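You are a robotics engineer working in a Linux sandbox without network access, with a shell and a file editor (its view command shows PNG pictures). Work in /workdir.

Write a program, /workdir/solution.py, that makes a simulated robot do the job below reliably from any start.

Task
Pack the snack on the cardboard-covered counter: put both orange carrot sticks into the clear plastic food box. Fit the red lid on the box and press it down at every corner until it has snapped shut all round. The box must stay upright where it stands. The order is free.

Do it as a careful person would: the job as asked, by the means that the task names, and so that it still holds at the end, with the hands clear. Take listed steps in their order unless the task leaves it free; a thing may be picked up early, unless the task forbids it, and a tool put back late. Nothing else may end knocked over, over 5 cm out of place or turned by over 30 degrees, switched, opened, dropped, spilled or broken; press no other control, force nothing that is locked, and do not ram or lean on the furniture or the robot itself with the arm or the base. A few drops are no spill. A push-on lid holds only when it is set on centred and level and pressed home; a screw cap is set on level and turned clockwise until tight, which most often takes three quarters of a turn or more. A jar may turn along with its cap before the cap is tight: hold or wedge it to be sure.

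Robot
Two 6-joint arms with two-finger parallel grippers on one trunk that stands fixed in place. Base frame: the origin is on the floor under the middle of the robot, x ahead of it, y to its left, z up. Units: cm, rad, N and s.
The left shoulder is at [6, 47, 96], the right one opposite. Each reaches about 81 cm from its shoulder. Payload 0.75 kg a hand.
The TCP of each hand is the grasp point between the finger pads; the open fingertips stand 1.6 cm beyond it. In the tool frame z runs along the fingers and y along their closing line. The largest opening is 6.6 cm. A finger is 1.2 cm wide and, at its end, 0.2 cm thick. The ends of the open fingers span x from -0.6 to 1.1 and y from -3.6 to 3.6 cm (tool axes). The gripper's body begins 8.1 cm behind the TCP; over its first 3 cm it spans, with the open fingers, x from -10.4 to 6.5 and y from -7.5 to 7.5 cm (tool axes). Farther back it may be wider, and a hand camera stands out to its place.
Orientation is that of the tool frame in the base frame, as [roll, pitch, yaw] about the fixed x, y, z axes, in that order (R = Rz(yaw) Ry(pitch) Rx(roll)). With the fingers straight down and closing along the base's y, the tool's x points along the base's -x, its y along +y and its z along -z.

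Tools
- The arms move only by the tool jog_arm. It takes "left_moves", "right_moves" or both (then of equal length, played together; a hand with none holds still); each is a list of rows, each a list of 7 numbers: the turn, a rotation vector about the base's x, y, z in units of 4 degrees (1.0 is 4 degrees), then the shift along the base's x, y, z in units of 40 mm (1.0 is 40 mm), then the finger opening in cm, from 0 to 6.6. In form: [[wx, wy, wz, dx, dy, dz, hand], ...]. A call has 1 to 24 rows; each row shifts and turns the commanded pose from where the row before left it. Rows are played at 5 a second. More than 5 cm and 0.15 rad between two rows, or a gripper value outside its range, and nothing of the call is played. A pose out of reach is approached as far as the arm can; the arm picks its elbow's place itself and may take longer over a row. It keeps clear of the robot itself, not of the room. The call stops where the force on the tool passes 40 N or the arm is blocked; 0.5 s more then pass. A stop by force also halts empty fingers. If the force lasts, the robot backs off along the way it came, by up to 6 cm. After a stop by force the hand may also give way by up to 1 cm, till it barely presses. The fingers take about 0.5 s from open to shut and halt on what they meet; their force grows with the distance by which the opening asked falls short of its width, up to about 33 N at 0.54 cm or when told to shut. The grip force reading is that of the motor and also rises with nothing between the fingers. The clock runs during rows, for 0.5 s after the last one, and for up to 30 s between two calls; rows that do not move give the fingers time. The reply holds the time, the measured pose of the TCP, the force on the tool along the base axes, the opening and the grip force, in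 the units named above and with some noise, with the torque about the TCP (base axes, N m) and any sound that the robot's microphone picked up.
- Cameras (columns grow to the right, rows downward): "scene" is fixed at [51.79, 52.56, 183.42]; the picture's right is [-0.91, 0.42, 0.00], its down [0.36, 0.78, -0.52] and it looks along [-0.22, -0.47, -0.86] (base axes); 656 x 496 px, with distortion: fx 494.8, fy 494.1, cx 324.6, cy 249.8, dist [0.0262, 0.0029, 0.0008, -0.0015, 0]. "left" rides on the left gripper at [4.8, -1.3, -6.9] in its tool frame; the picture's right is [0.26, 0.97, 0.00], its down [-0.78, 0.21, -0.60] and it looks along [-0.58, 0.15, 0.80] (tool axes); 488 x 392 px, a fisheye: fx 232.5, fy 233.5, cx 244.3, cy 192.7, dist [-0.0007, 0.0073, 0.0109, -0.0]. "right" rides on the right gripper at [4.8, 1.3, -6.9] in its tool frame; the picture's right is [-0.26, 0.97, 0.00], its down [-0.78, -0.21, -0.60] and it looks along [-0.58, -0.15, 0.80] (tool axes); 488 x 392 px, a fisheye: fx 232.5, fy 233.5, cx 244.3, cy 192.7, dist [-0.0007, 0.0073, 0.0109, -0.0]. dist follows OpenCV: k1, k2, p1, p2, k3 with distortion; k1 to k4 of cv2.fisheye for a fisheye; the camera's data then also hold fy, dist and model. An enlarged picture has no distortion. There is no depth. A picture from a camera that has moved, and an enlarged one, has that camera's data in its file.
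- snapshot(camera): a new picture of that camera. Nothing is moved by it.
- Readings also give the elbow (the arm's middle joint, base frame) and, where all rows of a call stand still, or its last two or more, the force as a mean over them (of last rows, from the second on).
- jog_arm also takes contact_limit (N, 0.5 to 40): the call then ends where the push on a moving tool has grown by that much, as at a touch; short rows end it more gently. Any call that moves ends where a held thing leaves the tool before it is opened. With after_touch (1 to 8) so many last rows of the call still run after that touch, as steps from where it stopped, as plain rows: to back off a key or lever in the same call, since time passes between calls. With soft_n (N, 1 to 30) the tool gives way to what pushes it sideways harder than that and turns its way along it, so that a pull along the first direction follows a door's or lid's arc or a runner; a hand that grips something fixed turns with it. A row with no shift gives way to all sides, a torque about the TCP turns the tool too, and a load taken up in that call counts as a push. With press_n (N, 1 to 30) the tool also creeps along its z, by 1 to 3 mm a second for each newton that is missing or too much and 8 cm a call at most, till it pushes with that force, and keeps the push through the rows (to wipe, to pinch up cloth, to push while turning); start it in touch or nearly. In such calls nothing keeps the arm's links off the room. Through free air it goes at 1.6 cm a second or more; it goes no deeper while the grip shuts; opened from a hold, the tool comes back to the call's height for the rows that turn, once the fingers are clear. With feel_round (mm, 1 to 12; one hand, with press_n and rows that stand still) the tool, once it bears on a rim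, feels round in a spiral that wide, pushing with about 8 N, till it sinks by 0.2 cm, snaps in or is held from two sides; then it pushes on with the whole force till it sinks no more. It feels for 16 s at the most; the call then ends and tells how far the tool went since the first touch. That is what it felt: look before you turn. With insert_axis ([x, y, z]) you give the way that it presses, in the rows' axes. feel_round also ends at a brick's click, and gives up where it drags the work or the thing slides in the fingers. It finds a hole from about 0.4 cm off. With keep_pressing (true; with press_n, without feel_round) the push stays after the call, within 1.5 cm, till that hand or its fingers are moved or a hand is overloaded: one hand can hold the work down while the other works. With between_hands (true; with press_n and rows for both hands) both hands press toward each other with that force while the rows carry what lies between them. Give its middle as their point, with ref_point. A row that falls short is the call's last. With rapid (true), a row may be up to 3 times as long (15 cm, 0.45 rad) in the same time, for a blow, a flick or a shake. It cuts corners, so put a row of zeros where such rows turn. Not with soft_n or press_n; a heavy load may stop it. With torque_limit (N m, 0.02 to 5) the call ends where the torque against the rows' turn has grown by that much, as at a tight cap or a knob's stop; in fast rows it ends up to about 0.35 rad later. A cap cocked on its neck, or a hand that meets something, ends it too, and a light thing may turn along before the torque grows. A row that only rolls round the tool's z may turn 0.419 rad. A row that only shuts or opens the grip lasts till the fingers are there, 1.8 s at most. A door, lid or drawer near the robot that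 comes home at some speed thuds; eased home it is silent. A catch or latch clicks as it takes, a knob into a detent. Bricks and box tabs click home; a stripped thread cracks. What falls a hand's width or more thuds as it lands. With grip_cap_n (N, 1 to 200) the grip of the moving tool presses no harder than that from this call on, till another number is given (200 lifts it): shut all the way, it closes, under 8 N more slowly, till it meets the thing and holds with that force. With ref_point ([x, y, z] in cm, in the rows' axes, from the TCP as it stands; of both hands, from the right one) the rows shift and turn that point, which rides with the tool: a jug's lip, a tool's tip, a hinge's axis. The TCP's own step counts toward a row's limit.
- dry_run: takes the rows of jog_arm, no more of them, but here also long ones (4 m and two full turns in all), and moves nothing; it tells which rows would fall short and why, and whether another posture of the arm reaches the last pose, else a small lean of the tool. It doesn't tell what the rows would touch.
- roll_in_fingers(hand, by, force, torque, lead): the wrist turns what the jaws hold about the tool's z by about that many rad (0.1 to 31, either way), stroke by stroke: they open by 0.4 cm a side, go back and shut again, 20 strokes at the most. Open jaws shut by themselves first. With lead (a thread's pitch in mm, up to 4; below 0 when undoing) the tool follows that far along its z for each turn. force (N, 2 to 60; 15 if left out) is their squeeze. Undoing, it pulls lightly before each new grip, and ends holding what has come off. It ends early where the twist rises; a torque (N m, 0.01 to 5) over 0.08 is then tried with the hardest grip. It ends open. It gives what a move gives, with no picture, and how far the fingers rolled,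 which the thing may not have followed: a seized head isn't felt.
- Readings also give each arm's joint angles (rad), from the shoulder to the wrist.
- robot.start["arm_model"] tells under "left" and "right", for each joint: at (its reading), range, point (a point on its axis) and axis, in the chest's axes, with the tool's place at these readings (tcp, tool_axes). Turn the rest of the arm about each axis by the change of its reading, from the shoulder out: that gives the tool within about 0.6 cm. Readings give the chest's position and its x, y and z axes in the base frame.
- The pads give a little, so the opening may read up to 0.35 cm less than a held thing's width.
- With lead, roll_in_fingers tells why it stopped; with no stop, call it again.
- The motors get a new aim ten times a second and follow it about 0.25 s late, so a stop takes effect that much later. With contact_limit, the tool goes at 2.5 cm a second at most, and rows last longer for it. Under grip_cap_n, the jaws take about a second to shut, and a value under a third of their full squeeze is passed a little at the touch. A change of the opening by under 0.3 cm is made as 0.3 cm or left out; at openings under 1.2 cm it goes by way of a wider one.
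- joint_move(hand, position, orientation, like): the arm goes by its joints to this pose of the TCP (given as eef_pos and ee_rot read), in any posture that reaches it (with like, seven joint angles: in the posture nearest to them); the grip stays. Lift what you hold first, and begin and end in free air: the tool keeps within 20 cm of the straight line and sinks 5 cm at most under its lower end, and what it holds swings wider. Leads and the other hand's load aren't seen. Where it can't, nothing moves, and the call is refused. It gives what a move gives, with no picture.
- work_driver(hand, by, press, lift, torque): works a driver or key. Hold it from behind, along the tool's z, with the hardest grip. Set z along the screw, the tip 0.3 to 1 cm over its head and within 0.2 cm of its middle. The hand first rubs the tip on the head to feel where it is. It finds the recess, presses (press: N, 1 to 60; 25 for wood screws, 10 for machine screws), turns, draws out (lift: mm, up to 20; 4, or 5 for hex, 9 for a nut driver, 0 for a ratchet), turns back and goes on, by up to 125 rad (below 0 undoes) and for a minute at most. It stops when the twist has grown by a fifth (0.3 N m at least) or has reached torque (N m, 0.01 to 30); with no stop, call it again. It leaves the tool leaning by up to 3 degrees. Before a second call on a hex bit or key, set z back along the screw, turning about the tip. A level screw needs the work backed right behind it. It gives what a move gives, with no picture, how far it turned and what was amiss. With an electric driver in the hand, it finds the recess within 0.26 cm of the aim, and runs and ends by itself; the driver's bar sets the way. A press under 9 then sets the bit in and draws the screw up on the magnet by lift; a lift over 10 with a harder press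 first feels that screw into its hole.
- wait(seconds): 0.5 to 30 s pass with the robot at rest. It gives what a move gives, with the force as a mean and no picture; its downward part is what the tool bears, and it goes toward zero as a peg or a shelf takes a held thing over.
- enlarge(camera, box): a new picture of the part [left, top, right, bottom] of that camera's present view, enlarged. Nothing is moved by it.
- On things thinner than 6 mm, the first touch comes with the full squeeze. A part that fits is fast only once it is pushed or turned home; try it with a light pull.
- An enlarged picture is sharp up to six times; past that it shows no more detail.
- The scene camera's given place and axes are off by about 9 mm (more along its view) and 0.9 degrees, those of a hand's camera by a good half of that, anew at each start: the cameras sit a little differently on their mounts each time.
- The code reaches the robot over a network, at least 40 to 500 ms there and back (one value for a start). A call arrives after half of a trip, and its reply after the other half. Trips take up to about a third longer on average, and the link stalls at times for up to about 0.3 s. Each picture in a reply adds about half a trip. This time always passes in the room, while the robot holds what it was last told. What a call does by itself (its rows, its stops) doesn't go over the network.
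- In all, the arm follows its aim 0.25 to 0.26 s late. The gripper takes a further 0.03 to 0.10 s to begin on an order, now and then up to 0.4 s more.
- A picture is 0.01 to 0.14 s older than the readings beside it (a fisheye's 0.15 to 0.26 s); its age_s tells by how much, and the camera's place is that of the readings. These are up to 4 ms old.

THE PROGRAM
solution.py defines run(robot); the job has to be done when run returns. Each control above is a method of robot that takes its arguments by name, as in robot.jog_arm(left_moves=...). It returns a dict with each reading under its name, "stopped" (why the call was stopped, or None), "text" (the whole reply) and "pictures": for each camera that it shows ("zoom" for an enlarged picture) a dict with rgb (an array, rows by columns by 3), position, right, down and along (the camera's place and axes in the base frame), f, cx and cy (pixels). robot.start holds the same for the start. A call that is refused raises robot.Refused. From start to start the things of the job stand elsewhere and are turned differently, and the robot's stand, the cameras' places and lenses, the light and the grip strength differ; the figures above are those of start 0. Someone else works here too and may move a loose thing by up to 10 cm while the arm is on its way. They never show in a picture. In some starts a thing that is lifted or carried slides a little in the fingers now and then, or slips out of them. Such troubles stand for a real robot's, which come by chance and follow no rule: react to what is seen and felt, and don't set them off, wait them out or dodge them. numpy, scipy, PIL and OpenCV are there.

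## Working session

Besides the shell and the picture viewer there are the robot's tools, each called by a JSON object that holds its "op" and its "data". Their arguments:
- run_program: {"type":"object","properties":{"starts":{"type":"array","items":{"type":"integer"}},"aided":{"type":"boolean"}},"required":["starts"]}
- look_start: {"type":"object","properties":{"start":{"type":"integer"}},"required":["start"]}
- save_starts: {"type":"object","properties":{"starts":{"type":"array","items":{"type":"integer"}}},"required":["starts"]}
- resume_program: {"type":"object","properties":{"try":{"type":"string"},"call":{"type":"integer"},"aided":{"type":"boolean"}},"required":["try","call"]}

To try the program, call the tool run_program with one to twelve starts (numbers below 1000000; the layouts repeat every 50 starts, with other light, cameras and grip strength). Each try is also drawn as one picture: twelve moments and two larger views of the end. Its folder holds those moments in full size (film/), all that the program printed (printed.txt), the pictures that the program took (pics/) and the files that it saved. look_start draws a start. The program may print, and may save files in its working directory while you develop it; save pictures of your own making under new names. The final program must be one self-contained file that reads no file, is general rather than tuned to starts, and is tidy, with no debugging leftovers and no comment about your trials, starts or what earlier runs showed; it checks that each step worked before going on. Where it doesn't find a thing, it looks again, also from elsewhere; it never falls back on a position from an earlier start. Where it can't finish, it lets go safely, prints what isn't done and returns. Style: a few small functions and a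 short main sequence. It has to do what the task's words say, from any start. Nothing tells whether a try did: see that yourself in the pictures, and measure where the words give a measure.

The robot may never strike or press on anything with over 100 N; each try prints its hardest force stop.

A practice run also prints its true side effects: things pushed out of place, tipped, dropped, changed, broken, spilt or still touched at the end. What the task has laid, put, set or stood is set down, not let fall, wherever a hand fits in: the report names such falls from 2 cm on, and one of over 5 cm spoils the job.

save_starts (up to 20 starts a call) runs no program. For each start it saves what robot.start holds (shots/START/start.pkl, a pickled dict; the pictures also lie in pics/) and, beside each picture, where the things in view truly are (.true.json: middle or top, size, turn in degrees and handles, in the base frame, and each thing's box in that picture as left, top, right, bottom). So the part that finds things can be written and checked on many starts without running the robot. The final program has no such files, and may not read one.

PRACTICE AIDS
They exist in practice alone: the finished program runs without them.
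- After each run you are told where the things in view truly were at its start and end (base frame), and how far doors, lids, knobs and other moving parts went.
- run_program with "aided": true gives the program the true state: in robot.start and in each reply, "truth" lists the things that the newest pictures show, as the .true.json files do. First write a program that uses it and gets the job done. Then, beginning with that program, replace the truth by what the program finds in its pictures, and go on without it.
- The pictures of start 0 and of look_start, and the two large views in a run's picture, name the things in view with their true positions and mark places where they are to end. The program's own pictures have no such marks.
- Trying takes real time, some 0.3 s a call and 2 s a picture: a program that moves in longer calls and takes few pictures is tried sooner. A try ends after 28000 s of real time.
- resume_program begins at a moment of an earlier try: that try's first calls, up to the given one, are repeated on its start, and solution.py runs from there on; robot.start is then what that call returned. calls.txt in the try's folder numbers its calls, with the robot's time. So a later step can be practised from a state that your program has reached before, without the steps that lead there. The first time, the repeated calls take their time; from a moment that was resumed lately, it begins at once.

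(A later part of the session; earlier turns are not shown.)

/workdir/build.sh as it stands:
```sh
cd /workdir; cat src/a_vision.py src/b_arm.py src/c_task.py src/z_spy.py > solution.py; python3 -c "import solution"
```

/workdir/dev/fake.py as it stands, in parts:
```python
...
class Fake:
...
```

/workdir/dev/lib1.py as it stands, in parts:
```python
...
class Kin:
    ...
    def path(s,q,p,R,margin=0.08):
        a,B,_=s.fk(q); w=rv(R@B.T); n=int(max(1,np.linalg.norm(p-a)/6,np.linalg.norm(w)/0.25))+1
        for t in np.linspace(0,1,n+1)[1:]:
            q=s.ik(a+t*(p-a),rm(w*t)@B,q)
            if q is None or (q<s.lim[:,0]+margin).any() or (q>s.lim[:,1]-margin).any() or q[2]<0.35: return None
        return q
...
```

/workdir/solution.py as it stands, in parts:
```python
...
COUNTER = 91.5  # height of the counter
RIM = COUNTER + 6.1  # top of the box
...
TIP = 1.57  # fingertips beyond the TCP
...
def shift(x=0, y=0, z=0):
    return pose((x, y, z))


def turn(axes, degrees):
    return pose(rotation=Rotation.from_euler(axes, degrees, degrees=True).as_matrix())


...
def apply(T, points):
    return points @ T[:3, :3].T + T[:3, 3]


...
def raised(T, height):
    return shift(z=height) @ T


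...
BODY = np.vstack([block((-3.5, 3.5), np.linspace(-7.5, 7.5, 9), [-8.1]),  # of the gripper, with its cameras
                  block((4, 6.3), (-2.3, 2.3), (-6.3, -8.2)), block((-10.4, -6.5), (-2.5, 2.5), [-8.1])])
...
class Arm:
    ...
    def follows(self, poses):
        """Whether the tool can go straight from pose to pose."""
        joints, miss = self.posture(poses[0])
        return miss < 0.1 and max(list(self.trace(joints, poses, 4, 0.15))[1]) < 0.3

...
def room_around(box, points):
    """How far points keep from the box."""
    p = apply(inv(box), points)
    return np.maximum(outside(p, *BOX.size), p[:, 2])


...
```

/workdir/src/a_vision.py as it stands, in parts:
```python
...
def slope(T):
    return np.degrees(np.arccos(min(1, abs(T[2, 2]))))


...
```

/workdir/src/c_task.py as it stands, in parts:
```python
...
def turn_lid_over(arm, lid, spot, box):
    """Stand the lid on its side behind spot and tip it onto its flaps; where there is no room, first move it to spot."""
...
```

```bash
cd /workdir; cat src/c_task.py
```

```text
# ---------------------------------------------------------------- plans

FLOOR = -5.95  # inside bottom of the box, from its rim


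def room_around(box, points):
    """How far points keep from the box."""
    p = apply(inv(box), points)
    return np.maximum(outside(p, *BOX.size), p[:, 2])


def room_within(p):
    """How far points in the box's frame that reach into it keep from its walls."""
    wall = outside(p, 7.55, 3.95, 2) - 0.09 * np.minimum(p[:, 2], 0)
    return np.maximum(-wall, p[:, 2] + 0.5 * np.maximum(wall - 1.5, 0))


def plan_stick(arm, stick, box, goal, floor, fixed_hold=None):
    """The tool in the stick's frame, and the stick in the frame of a box at goal, as near to floor as can be."""
    def poses(x, ends):
        along, roll, pitch, u, v, height, *angles = x
        hold = (shift(along, 0, 0.028 * abs(roll) + 0.009 * abs(pitch) - 1.1) @ turn('XYZ', (roll, pitch, ends[0]))
                @ DOWN @ shift(-0.5, 0, -TIP))
        laid = shift(u, v, floor + 0.55 + height) @ turn('ZYX', np.add(angles, [ends[1], 0, 0])) @ shift(z=0.55)
        return hold if fixed_hold is None else fixed_hold, laid

    def misfit(x, ends):
        hold, laid = poses(x, ends)
        pick, place = stick @ hold, goal @ laid @ hold
        body = apply(pick, BODY)
        taking = np.r_[57.6 - arm.stretch(pick), 4 - abs(x[0]), 2.8 - abs(x[2]) / 10, room_around(box, apply(pick, HAND)) - 1,
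                       body[:, 2] - COUNTER - np.clip(body[:, 0] - stick[0, 3] + 6, 2, 6)]
        laying = np.r_[57.9 - arm.stretch(place), 59.6 - arm.stretch(raised(place, 6 - x[5])), 3.5 - x[5],
                       room_within(apply(laid @ hold, HAND)) - 0.7, room_within(apply(laid, STICK[::5])) - 0.6,
                       apply(laid, np.vstack([apply(hold, HAND), STICK[::5]]))[:, 2] - floor + 0.1]
        return np.r_[x / scales, 10 * np.minimum(np.r_[taking * (fixed_hold is None), laying], 0)]

    scales, plans = np.array([4, 5, 30, 2, 2, 0.4, 15, 25, 25]), []
    for ends in product((0, 180) if fixed_hold is None else [0], (0, 180)):
        result = least_squares(misfit, 0.1 * scales, method='lm', x_scale=scales, max_nfev=600, args=[ends])
        hold, laid = poses(result.x, ends)
        joints, misses = zip(arm.posture(stick @ hold), arm.posture(goal @ laid @ hold))
        if max(misses) < 0.6 and result.fun[len(scales):].min() > -8:
            plans.append((result.cost + 10 * sum(misses) + 0.2 * sum(q[5] ** 2 for q in joints), hold, laid))
            print('  stick plan %.1f' % plans[-1][0], result.x, result.fun[9:].min() / 10)
    if not plans:
        raise Trouble(f'the {arm.side} arm finds no way to lay the carrot stick in the box')
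    return min(plans, key=lambda plan: plan[0])[1:]


def lid_hold(swing, along, flip):
    """The tool in the lid's frame, pinching its -y side between the rim's top and the skirt's lower edge."""
    return (shift(along, -3.7, 0) @ turn('x', 53) @ DOWN @ shift(0, -0.95, 0.55 - 0.5 * abs(np.sin(np.radians(swing))))
            @ turn('YZ', (swing, flip)) @ shift(-0.5, 0, -TIP))


def hooking(arm, box):
    """The lid's way onto the box, in the box's frame: tilted, it is hooked over one end, then over the far side."""
    end = np.sign(apply(inv(box), arm.shoulder)[0])
    stages = [(0.6, 0.8, 4.6, 10, 5), (0.6, 0.8, 3, 10, 5), (-0.1, 0.8, 3, 10, 5), (-0.5, 0.8, 2.2, 10, 0),
              (-0.45, -0.3, 2.1, 10, 0), (-0.45, -0.35, 1.7, 9.5, 0)]
    return [shift(end * x, y, z) @ turn('xy', (-tilt, end * dip)) for x, y, z, tilt, dip in stages]


def passable(arm, tools, box):
    """Whether the tool can go straight from pose to pose, with its body clear of box and counter."""
    body = np.vstack([apply(T, BODY) for T in tools])
    return (max(map(arm.stretch, tools)) < 58.2 and room_around(box, body).min() > 2
            and body[:, 2].min() > COUNTER - 1 and arm.follows(tools))


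def plan_lid(arm, lid, goal, box):
    """The plainest way to move the lid to goal: both poses, turned end for end as needed, and the hold."""
    ways = product((0, 10, -10, 20, -20, 28, -28), (0, 2, -2, 3.5, -3.5), (180, 0), (0, 180), (0, 180))
    ways = sorted(ways, key=lambda way: abs(way[0]) / 5 + abs(way[1]) + (way[2] == 0))
    for straight, (swing, along, flip, *ends) in product((True, False), ways):
        hold, start, end = lid_hold(swing, along, flip), lid @ turn('z', ends[0]), goal @ turn('z', ends[1])
        over = end @ hooking(arm, end)[0] @ hold
        tools = [start @ hold @ shift(z=-5), start @ hold, raised(start @ hold, 9), raised(over, 3), over, end @ hold]
        if all(passable(arm, part, box) for part in ([tools] if straight else [tools[:2], tools[3:]])):
            print('  lid plan', swing, along, flip, ends, straight)
            return start, end, hold
    raise Trouble(f'the {arm.side} arm finds no way to hold the lid')


# ---------------------------------------------------------------- steps

def sticks_in(view, box):
    """The orange area in the box, counted in carrot sticks."""
    orange, cells = view.plan('orange', raised(box, FLOOR + 0.6)[:3, 3], (9, 9))
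    return np.sum((orange > 0.5) & (outside(apply(inv(box), cells), *BOX.size) < 0)) * CELL ** 2 / 14


def take_stick(arm, stick, hold):
    """Grip a carrot stick with the fingertips on the counter, which tells its height best."""
    arm.approach(CARROT, stick, raised(hold, 1), (7, 1.8, 0))
    arm.press(3)
    arm.take(CARROT, hold, 1.12)


def lay_stick(arm, stick, box, floor):
    """Pick up a carrot stick and lay it in the box, at the height of floor."""
    hold, laid = plan_stick(arm, stick, box, box, floor)
    take_stick(arm, stick, hold)
    aim = pose(box[:3, 3], (box @ laid @ hold)[:3, :3])
    arm.face(min((aim @ shift(-2, aside) for aside in (10, -10)), key=arm.distance), 24)
    box = arm.locate(BOX, box)
    held, quality = fit(arm.look(), CARROT, arm.pose @ inv(hold), 2, (1.5, 0.2, 0.3, 3, 6, 3))
    print('  held', six(hold @ inv(arm.pose) @ held), '%.2f' % quality, arm.opening, tshort('carrot stick'))
    if quality < 0.35:
        raise Trouble('the carrot stick is not seen in the fingers')
    hold, laid = plan_stick(arm, stick, box, box, floor, inv(held) @ arm.pose)
    arm.travel(box @ raised(laid @ hold, 9))
    arm.close_in(BOX, box, [raised(laid @ hold, height) for height in (9, 0)], (0.5, 0.5, 0.5, 0.5, 0.5, 0.7))
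    print('  laid', arm.opening, arm.resting, tshort('carrot stick'), tshort('food box'))
    arm.check_grip(CARROT)
    arm.let_go(2.1)
    print('  opened', tshort('carrot stick'), tshort('food box'))
    arm.go(raised(arm.pose, 8), stride=1.5)


def pass_stick(arm, stick, box):
    """Set a carrot stick down beside the box, where the other arm reaches it; its new pose."""
    x, y, _ = arm.shoulder - box[:3, 3]
    spot = shift(*box[:2, 3], stick[2, 3] + 4.85) @ turn('z', np.degrees(np.arctan2(y, x)) + 90) @ shift(y=-13.5)
    hold, laid = plan_stick(arm, stick, box, spot, FLOOR)
    take_stick(arm, stick, hold)
    arm.source = spot @ laid @ hold
    arm.put_back()
    return level(spot @ laid)


def take_lid(arm, lid, hold, width=1.93):
    arm.approach(LID, lid, hold, (7, 2.5, 1, 0))
    arm.take(LID, hold, width)


def move_by_flap(arm, lid, goals, tilt, box):
    """Take a lid that lies on its back by an end flap and set it down at one of the goals; which one, if any."""
    for goal, end, side in product(goals, (1, -1), (1, -1)):
        hold = shift(8.35 * end, -0.4 * side, -1.9) @ turn('XZ', (tilt * side, -90 * side)) @ shift(-0.5, 0, -TIP)
        ways = [[T @ hold @ shift(z=-6), T @ hold, raised(T @ hold, 8)] for T in (lid, goal)]
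        if room_around(box, apply(goal, CAP)).min() > 3 and all(passable(arm, way, box) for way in ways):
            print('  flip plan', six(goal), end, side)
            take_lid(arm, lid, hold, 0.3)
            arm.source = goal @ hold
            arm.put_back()
            return goal


def turn_lid_over(arm, lid, spot, box):
    """Stand the lid on its side behind spot and tip it onto its flaps; where there is no room, first move it to spot."""
    places = [shift(spot[0, 3], spot[1, 3] + aside * np.sign(spot[1, 3] - box[1, 3]), COUNTER) for aside in (0, 4, 8)]
    goals = [T @ shift(9, 0, 5) @ turn('ZX', (90 * side, 85 * side)) for T in places for side in (1, -1)]
    standing = move_by_flap(arm, lid, goals, 42, box)
    if standing is None:
        move_by_flap(arm, lid, [T @ turn('ZX', (90 * side, 180)) for T in places for side in (1, -1)], 0, box)
        return
    behind = arm.leaning(standing[:3, 3] + [4, 0, 2.5 + TIP], 0)
    arm.go(raised(arm.pose, 5))
    arm.travel(raised(behind, 7), 0)
    arm.go(behind, shift(x=-6) @ behind, stride=0.7)


def see_lid(view, guess, reach):
    lid, quality = fit(view, LID, guess, reach, reach * np.array([1, 1, 1, 3, 3, 3]))
    print('  see', six(lid), '%.2f' % quality, true_on(), SPY.n)
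    if quality < 0.5:
        raise Trouble('the lid is not seen above the box')
    return lid


def hook_lid(arm, zoom, box, held):
    """Steer the held lid onto the box by the other hand's pictures; its pose in the box's frame."""
    way = hooking(arm, box)
    arm.travel(box @ raised(way[0], 1.4) @ inv(held))
    arm.check_grip(LID)
    view = zoom()
    lid = see_lid(view, inv(box) @ arm.pose @ held, 2.5)
    seen, quality = fit(view, BOX, np.eye(4), 0.6, (0.3, 0.3, 0.02, 0.1, 0.1, 1))
    print('  box', six(seen), '%.2f' % quality)
    if quality < 0.3 or apart(seen, np.eye(4)) > 0.3:
        raise Trouble('the box is no longer where it was')
    for goal, within in zip(way, (0.4, 0.22, *[np.inf] * 4)):
        print('  goal', six(goal))
        for _ in range(6):
            before = arm.pose @ held
            arm.settle(before @ inv(lid) @ goal @ inv(held), 0.08, 0.7, corrections=3 if within < 1 else 1)
            lid = see_lid(zoom(), lid @ inv(before) @ arm.pose @ held, 0.8)
            if norm(difference(lid, goal) * [1, 1, 0.4, 4, 4, 6]) < within:
                break
        if norm(difference(lid, goal) * [0.5, 0.5, 1, 8, 15, 10]) > 0.9:
            raise Trouble('the lid has caught on the box')
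    return lid


def press(arm, lid, x, y, force, rub=None):
    """Press down on a point of the lid with the shut fingertips; the lid's pose."""
    tip = shift(-1, 0, -TIP)
    above = arm.tipped(arm.leaning(apply(lid, np.array([x, y, 4.5])), 15), tip) @ tip
    arm.travel(above, 0)
    lid = arm.close_in(LID, lid, [raised(inv(lid) @ above, height) for height in (0, -3.9)])
    arm.press(force, rub)
    print('  pressed', x, y, six(inv(lid) @ arm.pose @ shift(1, 0, TIP)), SPY.last[arm.side + '_force'], tshort('lid'), tshort('food box'))
    arm.go(raised(arm.pose, 5), stride=1.5)
    return lid


def level_lid(arm, zoom, box):
    """Rub the lid toward where it still rests on the rim, until it has dropped in all round; its pose."""
    lid = see_lid(zoom(), shift(z=SEATED + 0.3), 1.2)
    for length in (0.7, 0.9, 1.1):
        if 2.3 < slope(lid) < 10:
            rub = length * lid[:3, :2] @ lid[2, :2] / norm(lid[2, :2])
            press(arm, box @ lid, 0, 0, 1.5, box[:2, :3] @ rub)
            lid = see_lid(zoom(), shift(*rub / 2) @ lid, 1.2)
            print('! rubbed', six(lid), true_on(), tshort('food box'))
    if slope(lid) > 2.3 or lid[2, 3] > SEATED + 0.7:
        raise Trouble('the lid does not sit level on the box')
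    return box @ level(lid)


class Job:
    """The steps of the job, and what is known so far."""

    def __init__(self, robot):
        self.robot, self.arms = robot, [Arm(robot, 'left'), Arm(robot, 'right')]
        self.box = self.witness = None  # the box, and the arm that last measured it
        self.lid = self.lid_spot = None  # the lid once it is on the box, and where it lay before
        self.stick = None  # the carrot stick whose turn it is
        self.packed = 0

    def call(self, T, *goals):
        """The arm that best reaches T, and the goals too if it can; the other one makes way."""
        arm, other = sorted(self.arms, key=lambda arm: max([arm.distance(T) + 4, *map(arm.distance, goals)]))
        other.park()
        return arm

    def overviews(self):
        """Pictures of the work area: from the fixed camera, then from both hands."""
        for arm in self.arms:
            arm.park()
        yield View(self.robot.snapshot(camera='scene')['pictures']['scene'])
        for y in (12, -12, 35, -35):
            arm = self.call(shift(y=y))
            arm.face(arm.leaning(np.array([42, y, COUNTER]), 0), 36, OPEN)
            yield arm.look()

    def guesses(self, shape):
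        known = self.box if shape is BOX else self.stick if shape is CARROT else None
        if known is not None:
            yield known
        for view in self.overviews():
            yield from [level(T) for T, merit in sightings(view, shape, (42, 4), (22, 46)) if merit > 0.1][:4]

    def find(self, shape, wanted=lambda T: True):
        """Look for a thing and measure it from close by; the arm that did, and the thing's pose."""
        for guess in filter(wanted, self.guesses(shape)):
            try:
                goal = self.box if shape is CARROT or self.lid_spot is None else self.lid_spot
                arm = self.call(guess, guess if shape is BOX else goal)
                print('find', shape.name, six(guess), arm.side, SPY.n, SPY.t)
                if shape is not BOX and arm is not self.witness and not self.on_box(shape, guess):
                    self.box, self.witness = arm.examine(BOX, self.box), arm
                T = arm.examine(shape, guess, wanted)
                print('  found', six(T), tshort(shape.name), 'skew', six(pose(rotation=arm.skew))[3:])
                return arm, T
            except Trouble as trouble:
                print('!', trouble)
        raise Trouble(f'no {shape.name} is found')

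    def on_box(self, shape, T):
        return outside(apply(inv(self.box), T[:3, 3]), *BOX.size) < shape.size[1] - 0.9

    def pack_stick(self):
        """Put one carrot stick into the box; True once both are seen in it."""
        self.witness, self.box = self.find(BOX)
        seen = sticks_in(self.witness.look(), self.box)
        print('! sticks seen %.2f' % seen, self.packed, SPY.t)
        if seen > (0.7 if self.packed >= 2 else 1.7):  # one may lie on the other
            return True
        try:
            arm, self.stick = self.find(CARROT, lambda T: not self.on_box(CARROT, T))
        except Trouble:
            if seen > 1.15:
                return True
            raise
        if arm.distance(self.box) > 66.5:
            self.stick = pass_stick(arm, self.stick, self.box)
        else:
            lay_stick(arm, self.stick, self.box, FLOOR + (1.1 if seen > 0.3 else 0.2))
            self.stick, self.packed = None, self.packed + 1
        return False

    def seat_lid(self):
        """Set the lid on the box; a lid that lies on it askew is first taken off again."""
        arm, lid = self.find(LID)
        if lid[2, 2] < 0:
            turn_lid_over(arm, lid, lid if self.lid_spot is None else self.lid_spot, self.box)
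            raise Trouble('the lid lay on its back')
        if self.on_box(LID, lid) and self.lid_spot is not None:
            lid, spot, hold = plan_lid(arm, lid, self.lid_spot, self.box)
            take_lid(arm, lid, hold)
            arm.source = spot @ hold
            raise Trouble('the lid did not sit right')
        self.lid_spot = level(lid)
        lid, box, hold = plan_lid(arm, lid, self.box, self.box)
        zoom = self.arms[arm is self.arms[0]].watch(box)
        take_lid(arm, lid, hold)
        hook_lid(arm, zoom, box, inv(hold))
        arm.release(4.3)
        self.lid = level_lid(arm, zoom, box)

    def snapped(self):
        return any(arm.snapped for arm in self.arms)

    def shut_lid(self):
        """Press the lid until it snaps, then at every corner."""
        arm = self.call(self.lid)
        lid = arm.examine(LID, self.lid)
        for force in (12, 20):
            if not self.snapped():
                lid = press(arm, lid, 0, 0, force)
        for x, y in ((1, 1), (-1, -1), (1, -1), (-1, 1)):
            lid = press(arm, lid, 5.2 * x, 1.8 * y, 8)
        if not self.snapped():
            self.lid = None
            raise Trouble('the lid does not snap')

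    def close_box(self):
        if self.lid is None:
            self.seat_lid()
        self.shut_lid()
        return True

    def clear(self):
        """Set down what is held and take the hands away."""
        self.witness = None
        for arm in self.arms * 2:
            try:
                if arm.source is not None and arm.opening > 0.1:
                    arm.put_back()
                elif arm.lifted(arm.pose)[2, 3] > arm.pose[2, 3] + 1:
                    arm.go(arm.pose @ shift(z=-4), stride=1.5)
                arm.hull, arm.source = HAND, None
                arm.park()
            except (Trouble, self.robot.Refused) as trouble:
                print('!', trouble)

    def persist(self, step, tries=8):
        """Repeat a step until it tells that it is done; after a failure the cameras look from elsewhere."""
        failures = 0
        for _ in range(tries):
            for arm in self.arms:
                arm.aside = (0, -0.22, 0.15)[failures % 3]
            try:
                if step():
                    return True
            except (Trouble, self.robot.Refused) as trouble:
                print('!', trouble, SPY.n, SPY.t)
                failures += 1
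                self.clear()
        return False


def run(robot):
    job = Job(robot)
    if not job.persist(job.pack_stick):
        print('! Not done: the carrot sticks are not both in the box, and the lid is not on.')
    elif not job.persist(job.close_box):
        print('! Not done: the carrot sticks are in the box, but the lid is not shut.')
    job.clear()
    print('! end', SPY.n, SPY.t)
```

```bash
cd /workdir; cat dev/t77.py; echo ------; cat dev/exp_flip.py; echo ------; cat mk.sh; echo -----; cat dev/fake.py; echo ----; cat dev/o.sh; cat dev/h.sh
```

```text
import sys,pickle,time,numpy as np,io,contextlib
sys.path[:0]=['/workdir','/workdir/dev']
import solution as S; from fake import Fake; from lay import layout
from multiprocessing import Pool
S.cv2.setNumThreads(1)
F=Fake(0); A=F.A
class Done(Exception): pass
def tl(arm,lid,hold,w): raise Done(S.slope(hold))
S.take_lid=tl
def one(n):
    rng=np.random.default_rng(n); L=layout(n%20); b=L['box']; l=L['lid']
    box=S.shift(*b['centre'][:2],S.RIM)@S.turn('z',b['yaw']); spot=S.shift(*l['centre'][:2],94.2)@S.turn('z',90)
    while True:
        f=rng.uniform(0,1.1); p=spot[:2,3]*(1-f)+box[:2,3]*f+rng.normal(size=2)*6
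        lid=S.shift(*p,S.COUNTER)@S.turn('ZX',(rng.uniform(0,360),180))
        if p[0]>29 and S.room_around(box,S.apply(lid,S.block(np.linspace(-8,8,9),np.linspace(-4.6,4.6,7),[0]))).min()>0: break
    arm=min(A.values(),key=lambda a:max(a.distance(lid)+4,a.distance(spot)))
    t=time.time()
    try:
        with contextlib.redirect_stdout(io.StringIO()): S.turn_lid_over(arm,lid,spot,box)
        r='none'
    except Done as d: r='stand' if d.args[0]>20 else 'lie'
    return r,arm.side,p.round(),round(S.heading(lid))%180,box[:2,3],round(time.time()-t,1)
R=Pool(2).map(one,range(400))
from collections import Counter; print(Counter((r[0],r[1]) for r in R),max(r[-1] for r in R))
for r in R:
    if r[0]=='none': print(r)
------
def resume(robot):
    first = pickle.load(open('/workdir/runs/%s/log.pkl' % RUN, 'rb'))[0][3]
    robot.start = first
    job = Job(robot)
    r = robot.wait(seconds=0.5)
    for a in job.arms: a.read(r)
    return job
def _run(robot):
    job = resume(robot)
    job.box = shift(46.45, -8.3, 96.86) @ turn('z', 81.9)
    job.lid_spot = shift(36.16, -27.11, 94.26) @ turn('z', 92.7)
    job.clear()
    job.persist(job.close_box, 3)
    job.clear()
------
# mk.sh exp RUN
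(cat src/a_vision.py src/b_arm.py src/c_task.py src/z_spy.py; echo "RUN = '$2'"; cat dev/$1.py) > solution.py
-----
"""kinematic stand-in, only to catch coding errors"""
import pickle,sys,json,numpy as np,os,time
sys.path.insert(0,'/workdir')
import solution as S
class Fake:
    class Refused(Exception): pass
    def __init__(s,n):
        s.start=pickle.load(open(f'/workdir/shots/{n}/start.pkl','rb')); s.start['truth']=s.T=json.load(open(f'/workdir/shots/{n}/pics/000_scene.true.json'))['things']; s.r=dict(s.start); s.r['t']=0
        if hasattr(S,'Spy'): S.Spy(s)
        s.A={k:S.Arm(s,k) for k in('left','right')}; s.shut=0
        for A in s.A.values(): A.limits[[2,4],0]=.03,-1.8
    def jog_arm(s,**k):
        s.r=dict(s.r); s.r['text']='heard: snap' if 'press_n' in k else ''; s.r['t']+=.5
        for side,A in s.A.items():
            for row in k.get(side+'_moves',[]):
                v=np.r_[np.array(row[3:6])*4,np.radians(row[:3])*4]; assert np.linalg.norm(v[:3])<5 and np.linalg.norm(v[3:])<.15; s.r['t']+=.2
                A.reading=S.moved(A.reading,v); A.joints,m=A.solve(A.reading,A.joints,0)
                if m>1: print('! miss',m,A.joints)
                s.shut+=row[6]==2.1 and s.r[side+'_opening']<2
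                s.r[side+'_eef_pos']=A.reading[:3,3]; s.r[side+'_ee_rot']=S.Rotation.from_matrix(A.reading[:3,:3]).as_euler('xyz'); s.r[side+'_joint angles']=np.insert(A.joints,2,0); s.r[side+'_opening']=max(row[6],1.1 if s.shut<2 else 1.9)
        return s.r
    def snapshot(s,**k): return dict(pictures=s.start['pictures'],text='')
    def enlarge(s,**k): return dict(pictures=dict(zoom=s.start['pictures']['scene']),text='')
    def wait(s,**k): return s.r
if __name__=='__main__':
    os.chdir('/tmp'); F=Fake(int(sys.argv[1]))
    def sight(v,sh,mid,half):
        L=[t for t in F.T if t['name']=={'box':'food box'}.get(sh.name,sh.name)]
        if sh is S.CARROT: L=L[F.shut:]
        return [(S.shift(*t['centre'][:2],t['centre'][2]+t['size'][2]/2)@S.turn('z',t['yaw']),.9) for t in L] if not(sh is S.LID and abs(mid[1]-L[0]['centre'][1])>10 and half[0]<20) else [(S.shift(*mid,98.4)@S.turn('z',[t for t in F.T if t['name']=='food box'][0]['yaw']),.9)]
    S.sightings=sight; S.sticks_in=lambda v,b:F.shut
    if hasattr(S,'_fit'): S._fit=lambda v,sh,g,r,d:(g,1.)
    else: S.fit=lambda v,sh,g,r,d=0:(g,1.)
    t=time.time(); S.run(F); o=open('out.txt').read(); print(o[o.index('Traceback'):] if 'Traceback' in o else '',time.time()-t)
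----
# o.sh RUN from-pattern : compact view of a log
grep -v "sight \|stick plan" /workdir/runs/$1/out.txt | sed 's/  */ /g; s/\[ /[/g; s/ \]/]/g; s/, /,/g; s/carrot stick/car/; s/(the readings.*//' | cut -c1-${2:-170}
# h.sh RUN... : hooking summary
for r in "$@"; do echo "== $r"; grep "see \|goal\|^!\|lid plan\|held lid\|gripped\|^  box" /workdir/runs/$r/out.txt | sed 's/  */ /g; s/\[ /[/g; s/ \]/]/g; s/, /,/g' | awk '/goal/{n++; next} /lid plan/{n=0} {if (!($1=="see" && n>0 && n<3)) print ($1=="see"?n:""), $0}' | cut -c1-130; done
```

```bash
cd /workdir; cat > dev/t78.py <<'E'
import sys,pickle,time,numpy as np,io,contextlib
sys.path[:0]=['/workdir','/workdir/dev']
import solution as S; from fake import Fake
from itertools import product
F=Fake(0); A=F.A
from solution import *
box=shift(43.9,-1.4,RIM)@turn('z',47); spot=shift(42,-22,94.2)@turn('z',90)
lid=shift(50.1,-10.9,COUNTER)@turn('ZX',(57,180))
for name,arm in A.items():
  for tilt in (0,15,30,42,55):
    for end,side in product((1,-1),(1,-1)):
        hold = shift(8.35 * end, -0.4 * side, -1.9) @ turn('XZ', (tilt * side, -90 * side)) @ shift(-0.5, 0, -TIP)
        way=[lid@hold@shift(z=-6),lid@hold,raised(lid@hold,8)]
        body=np.vstack([apply(T,BODY) for T in way])
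        print(name,tilt,end,side,(lid@hold)[:3,3],'stretch %.1f room %.1f z %.1f'%(max(map(arm.stretch,way)),room_around(box,body).min(),body[:,2].min()),arm.follows(way))
E
python3 dev/t78.py | grep right; tail -30 runs/043_start122/out.txt | cut -c1-200
```

```text
right 0 1 1 [54.73 -3.95 94.97] stretch 70.4 room 3.7 z 101.3 False
right 0 1 -1 [54.56 -3.84 94.97] stretch 70.3 room 5.5 z 101.3 False
right 0 -1 1 [ 45.64 -17.96  94.97] stretch 56.0 room 3.7 z 101.3 True
right 0 -1 -1 [ 45.47 -17.85  94.97] stretch 56.0 room 5.5 z 101.3 True
right 15 1 1 [55.06 -4.16 94.79] stretch 71.7 room 4.3 z 99.9 False
right 15 1 -1 [54.24 -3.63 94.79] stretch 68.9 room 2.3 z 99.9 False
right 15 -1 1 [ 45.96 -18.17  94.79] stretch 57.6 room 4.9 z 99.9 True
right 15 -1 -1 [ 45.14 -17.64  94.79] stretch 54.1 room 2.6 z 99.9 True
right 30 1 1 [55.33 -4.34 94.51] stretch 73.0 room 5.5 z 96.3 False
right 30 1 -1 [53.96 -3.45 94.51] stretch 67.3 room -0.8 z 96.3 False
right 30 -1 1 [ 46.24 -18.35  94.51] stretch 59.3 room 6.8 z 96.3 True
right 30 -1 -1 [ 44.87 -17.46  94.51] stretch 52.2 room 2.2 z 96.3 True
right 42 1 1 [55.5  -4.45 94.23] stretch 74.2 room 5.6 z 93.3 False
right 42 1 -1 [53.79 -3.34 94.23] stretch 66.2 room -1.7 z 93.3 False
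right 42 -1 1 [ 46.41 -18.46  94.23] stretch 60.8 room 8.6 z 93.3 False
right 42 -1 -1 [ 44.7  -17.35  94.23] stretch 50.6 room 0.3 z 93.3 True
right 55 1 1 [55.63 -4.54 93.89] stretch 75.3 room 7.7 z 90.0 False
right 55 1 -1 [53.66 -3.26 93.89] stretch 65.0 room -3.1 z 90.0 False
right 55 -1 1 [ 46.54 -18.54  93.89] stretch 62.1 room 10.5 z 90.0 False
right 55 -1 -1 [ 44.57 -17.26  93.89] stretch 49.1 room -1.9 z 90.0 True
! the right arm was stopped: stopped in row 8 (right hand): the held thing left the tool; the commanded pose is now the measured one 227 434.5
find lid [ 49.59 -11.25  90.06   0.     0.    59.8 ] right 231 445.0
    sight box [43.7  -1.47 97.05  0.26  0.88 44.45] m 0.93
    sight lid [  50.15  -10.94   90.61 -179.06   -2.75   57.57] m 0.89
  found [  50.15  -10.94   90.61 -179.06   -2.75   57.57] [(50.0, -10.9, 92.3, -120.0, 180)] skew [-0.53  0.39  0.02]
! the right arm finds no way to turn the lid over 237 462.5
find lid [ 49.44 -11.58  89.66   0.     0.    59.41] right 239 467.7
    sight box [43.97 -1.37 97.2   0.44 -0.13 44.39] m 0.95
    sight lid [ 50.22 -10.97  90.67 179.42  -2.12  57.06] m 0.82
  found [ 50.22 -10.97  90.67 179.42  -2.12  57.06] [(50.0, -10.9, 92.3, -120.0, 180)] skew [-0.94  0.17  0.01]
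! the right arm finds no way to turn the lid over 245 482.7
find lid [ 49.3  -11.84  89.35   0.     0.    59.36] right 247 487.4
    sight box [43.87 -1.46 97.14 -0.94  0.29 44.51] m 0.91
    sight lid [  50.07  -10.81   90.57 -178.26   -3.48   58.16] m 0.83
    sight lid [ 45.63 -12.27  97.92  -0.45   1.29  56.14] m 0.16
  found [  50.07  -10.81   90.57 -178.26   -3.48   58.16] [(50.0, -10.9, 92.3, -120.0, 180)] skew [-0.07  0.63  0.02]
! the right arm finds no way to turn the lid over 253 505.1
find lid [ 49.72 -11.    90.36   0.     0.    59.82] right 255 510.4
    sight box [43.83 -1.26 97.2   0.3  -0.11 44.46] m 0.93
    sight lid [  50.08  -10.89   90.57 -179.36   -2.87   57.52] m 0.82
  found [  50.08  -10.89   90.57 -179.36   -2.87   57.52] [(50.0, -10.9, 92.3, -120.0, 180)] skew [-0.35  0.5   0.02]
! the right arm finds no way to turn the lid over 261 527.9
find lid [ 49.46 -11.5   89.77   0.     0.    59.56] right 263 533.1
    sight box [43.95 -1.35 97.24  0.56 -0.19 44.37] m 0.94
    sight lid [ 50.18 -11.03  90.69 179.5   -2.26  57.06] m 0.84
    sight lid [ 46.31 -12.85  97.59  -0.57   0.66  56.56] m 0.17
  found [ 50.18 -11.03  90.69 179.5   -2.26  57.06] [(50.0, -10.9, 92.3, -120.0, 180)] skew [-0.89  0.24  0.01]
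! the right arm finds no way to turn the lid over 269 550.0
! Not done: the carrot sticks are in the box, but the lid is not shut.
! end 270 554.8
```

```bash
cd /workdir; cat >> dev/t78.py <<'E'
print('-----')
class Done(Exception): pass
def tl(arm,lid,hold,w): raise Done(S.slope(hold))
S.take_lid=tl
try: S.turn_lid_over(A['right'],lid,spot,box); print('none')
except Done as d: print(d)
E
python3 dev/t78.py | sed -n '/-----/,$p'; python3 dev/t77.py | cut -c1-160
```

```text
-----
  flip plan [ 42.  -22.   91.5 180.    0.   90. ] -1 1
0.0
Counter({('stand', 'right'): 390, ('none', 'right'): 10}) 0.2
('none', 'right', array([35.,  2.]), 1, array([33.5, -7.8]), 0.0)
('none', 'right', array([61.,  5.]), 124, array([47.1, -8.4]), 0.0)
('none', 'right', array([46.,  8.]), 160, array([41.2, -4.4]), 0.0)
('none', 'right', array([31., 11.]), 50, array([40.2, -0.8]), 0.0)
('none', 'right', array([45., 12.]), 153, array([47.1, -8.4]), 0.0)
('none', 'right', array([52.,  3.]), 31, array([37.6, -0.3]), 0.0)
('none', 'right', array([52., -1.]), 72, array([37.8,  2.3]), 0.0)
('none', 'right', array([37., 15.]), 4, array([41. ,  0.3]), 0.0)
('none', 'right', array([33., 11.]), 9, array([41. ,  0.3]), 0.0)
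('none', 'right', array([48., -2.]), 95, array([37.6, -0.3]), 0.0)
```

```bash
cd /workdir; sh build.sh; python3 dev/fake.py 0 2>&1 | tail -5; grep -n "found\|lid plan" runs/043_start122/out.txt | cut -c1-150 | head -20; sed -n 222,232p runs/043_start122/calls.txt | cut -c1-150
```

```text
! sticks seen 0.00 0 6.700000000000003
! sticks seen 1.00 1 44.10000000000005
! sticks seen 2.00 2 74.90000000000035
! end 177 170.59999999999926
 5.745200872421265
3:  found [43.92 -2.27 97.24  0.    0.   42.66] [(43.9, -2.2, 94.5, 45.0, 0)] skew [-0.61  0.07 -0.  ]
11:  found [ 51.14  11.09  92.5    0.     0.   159.41] [(54.7, 32.1, 92.0, 29.0, 0), (51.0, 10.6, 92.0, -20.0, 0)] skew [-1.4  -0.44 -0.  ]
30:  found [43.83 -1.84 97.26  0.    0.   43.91] [(43.7, -1.8, 94.5, 46.0, 0)] skew [-0.47  0.01 -0.  ]
36:  found [54.54 32.37 92.55  0.    0.   27.95] [(54.7, 32.1, 92.0, 29.0, 0), (44.9, -3.6, 92.4, -133.0, 0)] skew [-1.52 -0.17 -0.  ]
55:  found [43.96 -1.46 97.24  0.    0.   44.36] [(43.9, -1.4, 94.5, 47.0, 0)] skew [-0.7  0.1 -0. ]
59:  found [ 40.69 -22.19  94.18   0.     0.    87.79] [(41.0, -22.0, 93.3, -90.0, 0)] skew [-0.73  0.98 -0.  ]
60:  lid plan 28 0 180 [180, 180] True
73:  found [ 41.89 -22.44  94.14   0.     0.    87.52] [(42.3, -22.2, 93.3, -90.0, 0)] skew [-0.8   1.59  0.  ]
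74:  lid plan 28 0 180 [180, 180] True
92:  found [ 42.05 -22.25  94.18   0.     0.    87.56] [(42.5, -22.0, 93.3, -90.0, 0)] skew [-0.96  1.19  0.01]
93:  lid plan 28 0 180 [180, 180] True
106:  found [  50.15  -10.94   90.61 -179.06   -2.75   57.57] [(50.0, -10.9, 92.3, -120.0, 180)] skew [-0.53  0.39  0.02]
111:  found [ 50.22 -10.97  90.67 179.42  -2.12  57.06] [(50.0, -10.9, 92.3, -120.0, 180)] skew [-0.94  0.17  0.01]
117:  found [  50.07  -10.81   90.57 -178.26   -3.48   58.16] [(50.0, -10.9, 92.3, -120.0, 180)] skew [-0.07  0.63  0.02]
122:  found [  50.08  -10.89   90.57 -179.36   -2.87   57.52] [(50.0, -10.9, 92.3, -120.0, 180)] skew [-0.35  0.5   0.02]
128:  found [ 50.18 -11.03  90.69 179.5   -2.26  57.06] [(50.0, -10.9, 92.3, -120.0, 180)] skew [-0.89  0.24  0.01]
222 426.7 s jog_arm
223 427.8 s jog_arm
224 429.2 s jog_arm
225 430.6 s jog_arm
226 432.1 s jog_arm
227 434.5 s jog_arm
228 439.9 s jog_arm
229 441.3 s jog_arm
230 445.0 s jog_arm
231 445.1 s snapshot
232 451.6 s jog_arm
```

```bash
cd /workdir; sed -i 's/job.box = .*/job.box = shift(43.96, -1.46, 97.24) @ turn("z", 44.4)/; s/job.lid_spot = .*/job.lid_spot = shift(42.05, -22.25, 94.18) @ turn("z", 87.6)/; s/job.persist(job.close_box, 3)/job.persist(job.close_box, 5)/' dev/exp_flip.py; cat dev/exp_flip.py; sh mk.sh exp_flip 043_start122
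```

```text
def resume(robot):
    first = pickle.load(open('/workdir/runs/%s/log.pkl' % RUN, 'rb'))[0][3]
    robot.start = first
    job = Job(robot)
    r = robot.wait(seconds=0.5)
    for a in job.arms: a.read(r)
    return job
def _run(robot):
    job = resume(robot)
    job.box = shift(43.96, -1.46, 97.24) @ turn("z", 44.4)
    job.lid_spot = shift(42.05, -22.25, 94.18) @ turn("z", 87.6)
    job.clear()
    job.persist(job.close_box, 5)
    job.clear()
```

{"op": "resume_program", "data": {"try": "043_start122", "call": 230, "aided": true}}

```text
start 122: the program ran to its end; ended at 801 s after 196 calls; force stops 1, the hardest at 40 N; side effects: none; picture: runs/044_start122/film.png
truly, at the start (base frame, cm): carrot stick middle [54.7, 32.1, 92.0], turned 29.0 degrees; food box middle [43.9, -2.2, 94.5], turned 45.0 degrees; carrot stick middle [51.0, 10.6, 92.0], turned -20.0 degrees; lid middle [41.0, -22.0, 93.3], turned -90.0 degrees; battery pack middle [61.9, 6.0, 94.1], turned -90.0 degrees; outer right hinge screw middle [64.7, 18.6, 94.6], slid to 0.0 (shut 0.0, open 1.2); inner right hinge screw middle [64.7, 23.4, 94.6], slid to 0.0 (shut 0.0, open 1.2); right door hinge middle [66.8, 21.0, 93.8], slid to -0.0 (shut 0.0, open 0.8)
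truly, at the end (base frame, cm): carrot stick middle [46.1, -1.9, 93.5], turned -130.0 degrees; food box middle [43.9, -1.4, 94.5], turned 47.0 degrees; carrot stick middle [45.2, -3.4, 92.4], turned -135.0 degrees; countertop sample middle [48.0, -63.5, 94.5], turned -90.0 degrees; countertop sample middle [47.9, -63.6, 92.5], turned -93.0 degrees
truly, parts that move: outer right hinge screw slides from 0 (shut) to 12 (open) mm: 0 at the start, 0 to 0 on the way, 0 at the end; inner right hinge screw slides from 0 (shut) to 12 (open) mm: 0 at the start, 0 to 0 on the way, 0 at the end; right door hinge slides from 0 (shut) to 8 (open) mm: -0 at the start, -0 to -0 on the way, -0 at the end; cordless driver trigger slides from 0 (shut) to 8 (open) mm: -0 at the start, -0 to -0 on the way, -0 at the end; driver bit turns from 0 (shut) to 360 (open) degrees: -0 at the start, -0 to -0 on the way, -0 at the end; driver direction switch turns from 0 (shut) to 50 (open) degrees: 0 at the start, 0 to 0 on the way, 0 at the end; left door hinge slides from 0 (shut) to 8 (open) mm: -0 at the start, -0 to -0 on the way, -0 at the end; distance meter clear button slides from 0 (shut) to 3 (open) mm: -0 at the start, -0 to -0 on the way, -0 at the end
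! the lid lay on its back 36 499.2
! the lid lay on its back 78 577.4
! the lid lay on its back 119 656.1
! the lid is not held properly 145 700.0
! the lid lay on its back 194 796.1
```

```bash
cd /workdir; sh dev/o.sh 044_start122 190
```

```text
find lid [49.66 -11.13 90.19 0. 0. 59.88] right 2 446.3
 found [50.14 -10.9 90.62 -179.48 -3. 57.51] [(50.0,-10.9,92.3,-120.0,180)] skew [-0.33 0.36 -0.]
 flip plan [42.05 -22.25 91.5 180. 0. 90.] -1 1
 close lid [50.2 -10.87 91.23 -179.87 -0.08 57.05] 0.82 [(50.0,-10.9,92.3,-120.0,180)]
 close lid [50.21 -10.92 91.23 -179.73 -0.23 57.17] 0.69 [(50.0,-10.9,92.3,-120.0,180)]
 close lid [50.26 -10.93 91.23 -179.71 -0.18 57.06] 0.61 [(50.0,-10.9,92.3,-120.0,180)]
 gripped 0.24 94.41 [(50.0,-10.9,92.4,-121.0,180)]
! the lid lay on its back 36 499.2
find lid [41.45 -21.39 91.4 0. 0. 91.53] right 40 504.1
 found [42.03 -22.5 91. -178.3 1.04 90.64] [] skew [-0.76 0.04 -0.]
 flip plan [51.05 -22.25 96.5 -85. 0. -90.] 1 -1
 close lid [41.72 -22.05 90.97 -179.41 -1.2 90.82] 0.79 []
 close lid [41.67 -22.07 91.06 -179.39 -1.59 91.04] 0.65 []
 close lid [41.67 -22.09 91.05 -179.3 -1.48 90.94] 0.66 []
 gripped 0.24 94.03 [(42.0,-22.3,92.4,-87.0,180)]
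! the lid lay on its back 78 577.4
find lid [57.13 -22.5 89.83 0. 0. 89.69] right 81 581.7
 found [57.6 -22.49 91.17 179.09 0.77 86.9] [(57.5,-22.3,92.3,90.0,180)] skew [-0.38 0.13 -0.]
 flip plan [51.05 -22.25 96.5 -85. 0. -90.] -1 -1
 close lid [57.79 -22.07 91.69 179.27 -1.45 87.99] 0.70 [(57.5,-22.3,92.3,90.0,180)]
 close lid [57.78 -22.16 91.7 179.43 -2.02 88.19] 0.67 [(57.5,-22.3,92.3,90.0,180)]
 close lid [57.8 -22.21 91.72 179.46 -2.13 88.19] 0.67 [(57.5,-22.3,92.3,90.0,180)]
 gripped 0.24 94.24 [(57.5,-22.2,92.4,90.0,180)]
! the lid lay on its back 119 656.1
find lid [57.51 -22.44 90.09 0. 0. 91.6] right 122 660.5
 found [57.96 -22.28 91.22 179.43 0.92 87.68] [(57.8,-22.1,92.3,-90.0,180)] skew [-0.3 0.23 -0.]
 flip plan [51.05 -22.25 96.5 -85. 0. -90.] -1 -1
 close lid [58.15 -21.87 91.72 179.44 -1.52 88.65] 0.72 [(57.8,-22.1,92.3,-90.0,180)]
 close lid [58.12 -21.95 91.77 179.62 -2.06 88.9] 0.67 [(57.8,-22.1,92.3,-90.0,180)]
 close lid [58.14 -22.02 91.74 179.63 -2.13 88.78] 0.68 [(57.8,-22.1,92.3,-90.0,180)]
 gripped 0.24 94.22 [(57.9,-22.1,92.4,-90.0,180)]
! the lid is not held properly 145 700.0
find lid [58.05 -22.29 90.16 0. 0. 91.83] right 156 722.6
 found [58.64 -22.34 91.14 178.11 0.97 88.05] [] skew [-0.73 -0.02 -0.]
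 flip plan [51.05 -22.25 96.5 -85. 0. -90.] -1 -1
 close lid [58.66 -21.85 91.68 179.08 -1.18 89.02] 0.70 []
 close lid [58.69 -21.93 91.73 179.38 -1.68 89.26] 0.67 []
 close lid [58.64 -21.95 91.73 179.36 -1.65 89.16] 0.70 []
 gripped 0.24 94.24 [(58.3,-22.0,92.3,-89.0,180)]
! the lid lay on its back 194 796.1
```

View /workdir/runs/044_start122/film.png

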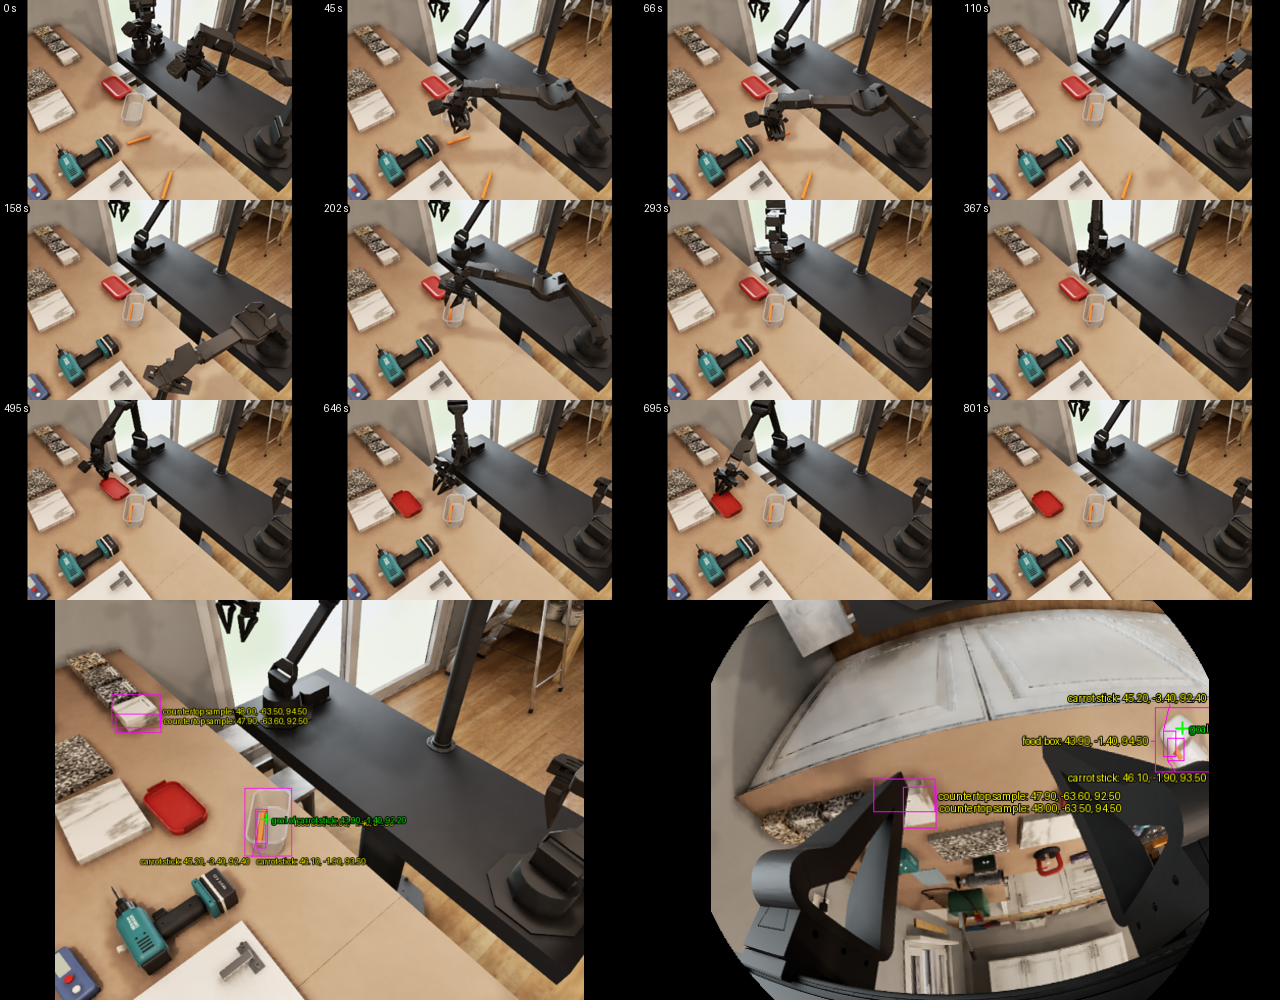

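```bash
cd /workdir; cat dev/lidcalls.py; python3 dev/lidcalls.py 044_start122 55 80 | cut -c1-200; ls runs | grep -v "^04[23]" | tail -30 | tr '\n' ' '; grep -l "flip plan" runs/*/out.txt
```

```text
import pickle, sys, numpy as np
L=[e for e in pickle.load(open('runs/%s/log.pkl'%sys.argv[1],'rb')) if e[0]=='call']
a,b=int(sys.argv[2]),int(sys.argv[3])
for i,e in enumerate(L[a:b],a):
    r=e[3]
    if 'right_eef_pos' not in r: continue
    k=e[2]; n=len(k.get('right_moves',[]))
    print(i,e[1][:3],n,r['t'],r['right_eef_pos'],r['right_opening'],r['right_force'],[(x['centre'],x['yaw'],x['tilt']) for x in r.get('truth',[]) if x['name']=='lid'], r['stopped'] or '')
55 jog 2 531.8 [39.8, -13.86, 94.71] 3.18 [-1.8, 0.2, 5.1] [] 
56 wai 0 532.9 [39.87, -13.83, 94.72] 3.18 [-1.0, 2.0, 5.7] [] 
58 jog 2 534.1 [40.49, -13.89, 93.98] 3.18 [-7.0, -5.8, 2.2] [] 
59 jog 2 535.1 [40.56, -13.84, 93.88] 3.18 [-7.9, -11.8, -0.9] [] 
60 jog 2 536.0 [40.6, -13.82, 93.99] 3.18 [-1.1, -2.2, -6.4] [] 
61 jog 2 537.0 [40.61, -13.86, 94.01] 3.18 [3.0, 2.7, -5.4] [] 
62 jog 3 538.4 [40.6, -13.86, 94.03] 0.24 [6.9, 10.4, -0.7] [([42.0, -22.3, 92.4], -87.0, 180)] 
63 jog 4 540.0 [40.63, -13.63, 97.73] 0.24 [0.5, 0.1, -9.4] [([41.9, -22.0, 95.9], -88.0, 179)] 
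64 jog 4 541.4 [40.74, -13.48, 104.25] 0.24 [1.1, -0.1, -9.1] [([42.0, -21.9, 102.4], -88.0, 179)] 
65 jog 24 547.0 [45.0, -23.51, 106.3] 0.24 [8.4, 9.9, 2.1] [([41.1, -21.2, 99.2], 163.0, 111)] 
66 jog 20 551.9 [47.96, -30.95, 99.32] 0.24 [-0.4, 2.0, 5.4] [([50.1, -22.7, 98.3], 89.0, 88)] 
67 jog 2 552.8 [48.28, -30.66, 98.71] 0.24 [1.7, -0.2, 5.9] [([50.4, -22.4, 97.9], 90.0, 85)] 
68 jog 2 553.8 [48.26, -30.45, 98.74] 0.24 [11.6, 8.0, -2.1] [([50.3, -22.1, 98.0], 90.0, 85)] 
69 jog 2 554.8 [48.16, -30.57, 98.6] 0.24 [1.6, 0.8, -8.9] [([50.2, -22.3, 97.9], 90.0, 85)] 
70 jog 2 555.9 [48.31, -30.68, 98.82] 0.24 [1.6, 0.2, -7.3] [([50.4, -22.4, 98.0], 90.0, 85)] 
71 jog 10 558.4 [48.5, -30.7, 97.86] 0.24 [1.6, 0.3, 5.8] [([50.7, -22.4, 97.3], 90.0, 83)] 
72 jog 10 561.0 [48.51, -30.66, 96.77] 0.24 [-0.5, 0.4, 8.8] [([50.7, -22.3, 96.5], 90.0, 82)] 
73 jog 10 563.6 [48.5, -30.66, 96.73] 0.24 [-0.1, -0.7, 6.6] [([50.7, -22.3, 96.5], 90.0, 82)] 
74 jog 3 565.8 [48.54, -30.65, 96.79] 3.64 [2.1, 0.6, 1.9] [([57.5, -22.3, 92.3], 90.0, 180)] 
75 jog 7 567.8 [44.38, -30.66, 99.3] 3.64 [12.1, 5.2, -2.9] [([57.5, -22.3, 92.3], 90.0, 180)] 
76 jog 3 568.9 [44.24, -30.53, 104.08] 3.64 [1.3, 0.8, -8.1] [([57.5, -22.3, 92.3], 90.0, 180)] 
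77 jog 17 573.0 [54.83, -22.64, 106.66] 0.0 [-25.9, -12.2, -13.6] [([57.5, -22.3, 92.3], 90.0, 180)] 
78 jog 19 577.4 [49.01, -22.15, 100.58] 0.0 [21.9, 11.8, 5.4] [([57.5, -22.3, 92.3], 90.0, 180)] 
79 jog 4 578.7 [48.89, -22.12, 104.67] 0.0 [-20.2, -12.1, -10.6] [([57.5, -22.3, 92.3], 90.0, 180)] 
026_start63 026_start64 029_start53 029_start57 029_start60 029_start61 029_start62 029_start63 029_start65 029_start67 030_start61 031_start61 032_start63 033_start63 034_start63 035_start63 036_start63 037_start102 037_start103 037_start105 037_start107 037_start113 037_start115 037_start118 037_start121 038_start102 039_start102 040_start102 041_start102 044_start122 runs/038_start102/out.txt
runs/039_start102/out.txt
runs/040_start102/out.txt
runs/041_start102/out.txt
runs/044_start122/out.txt
```

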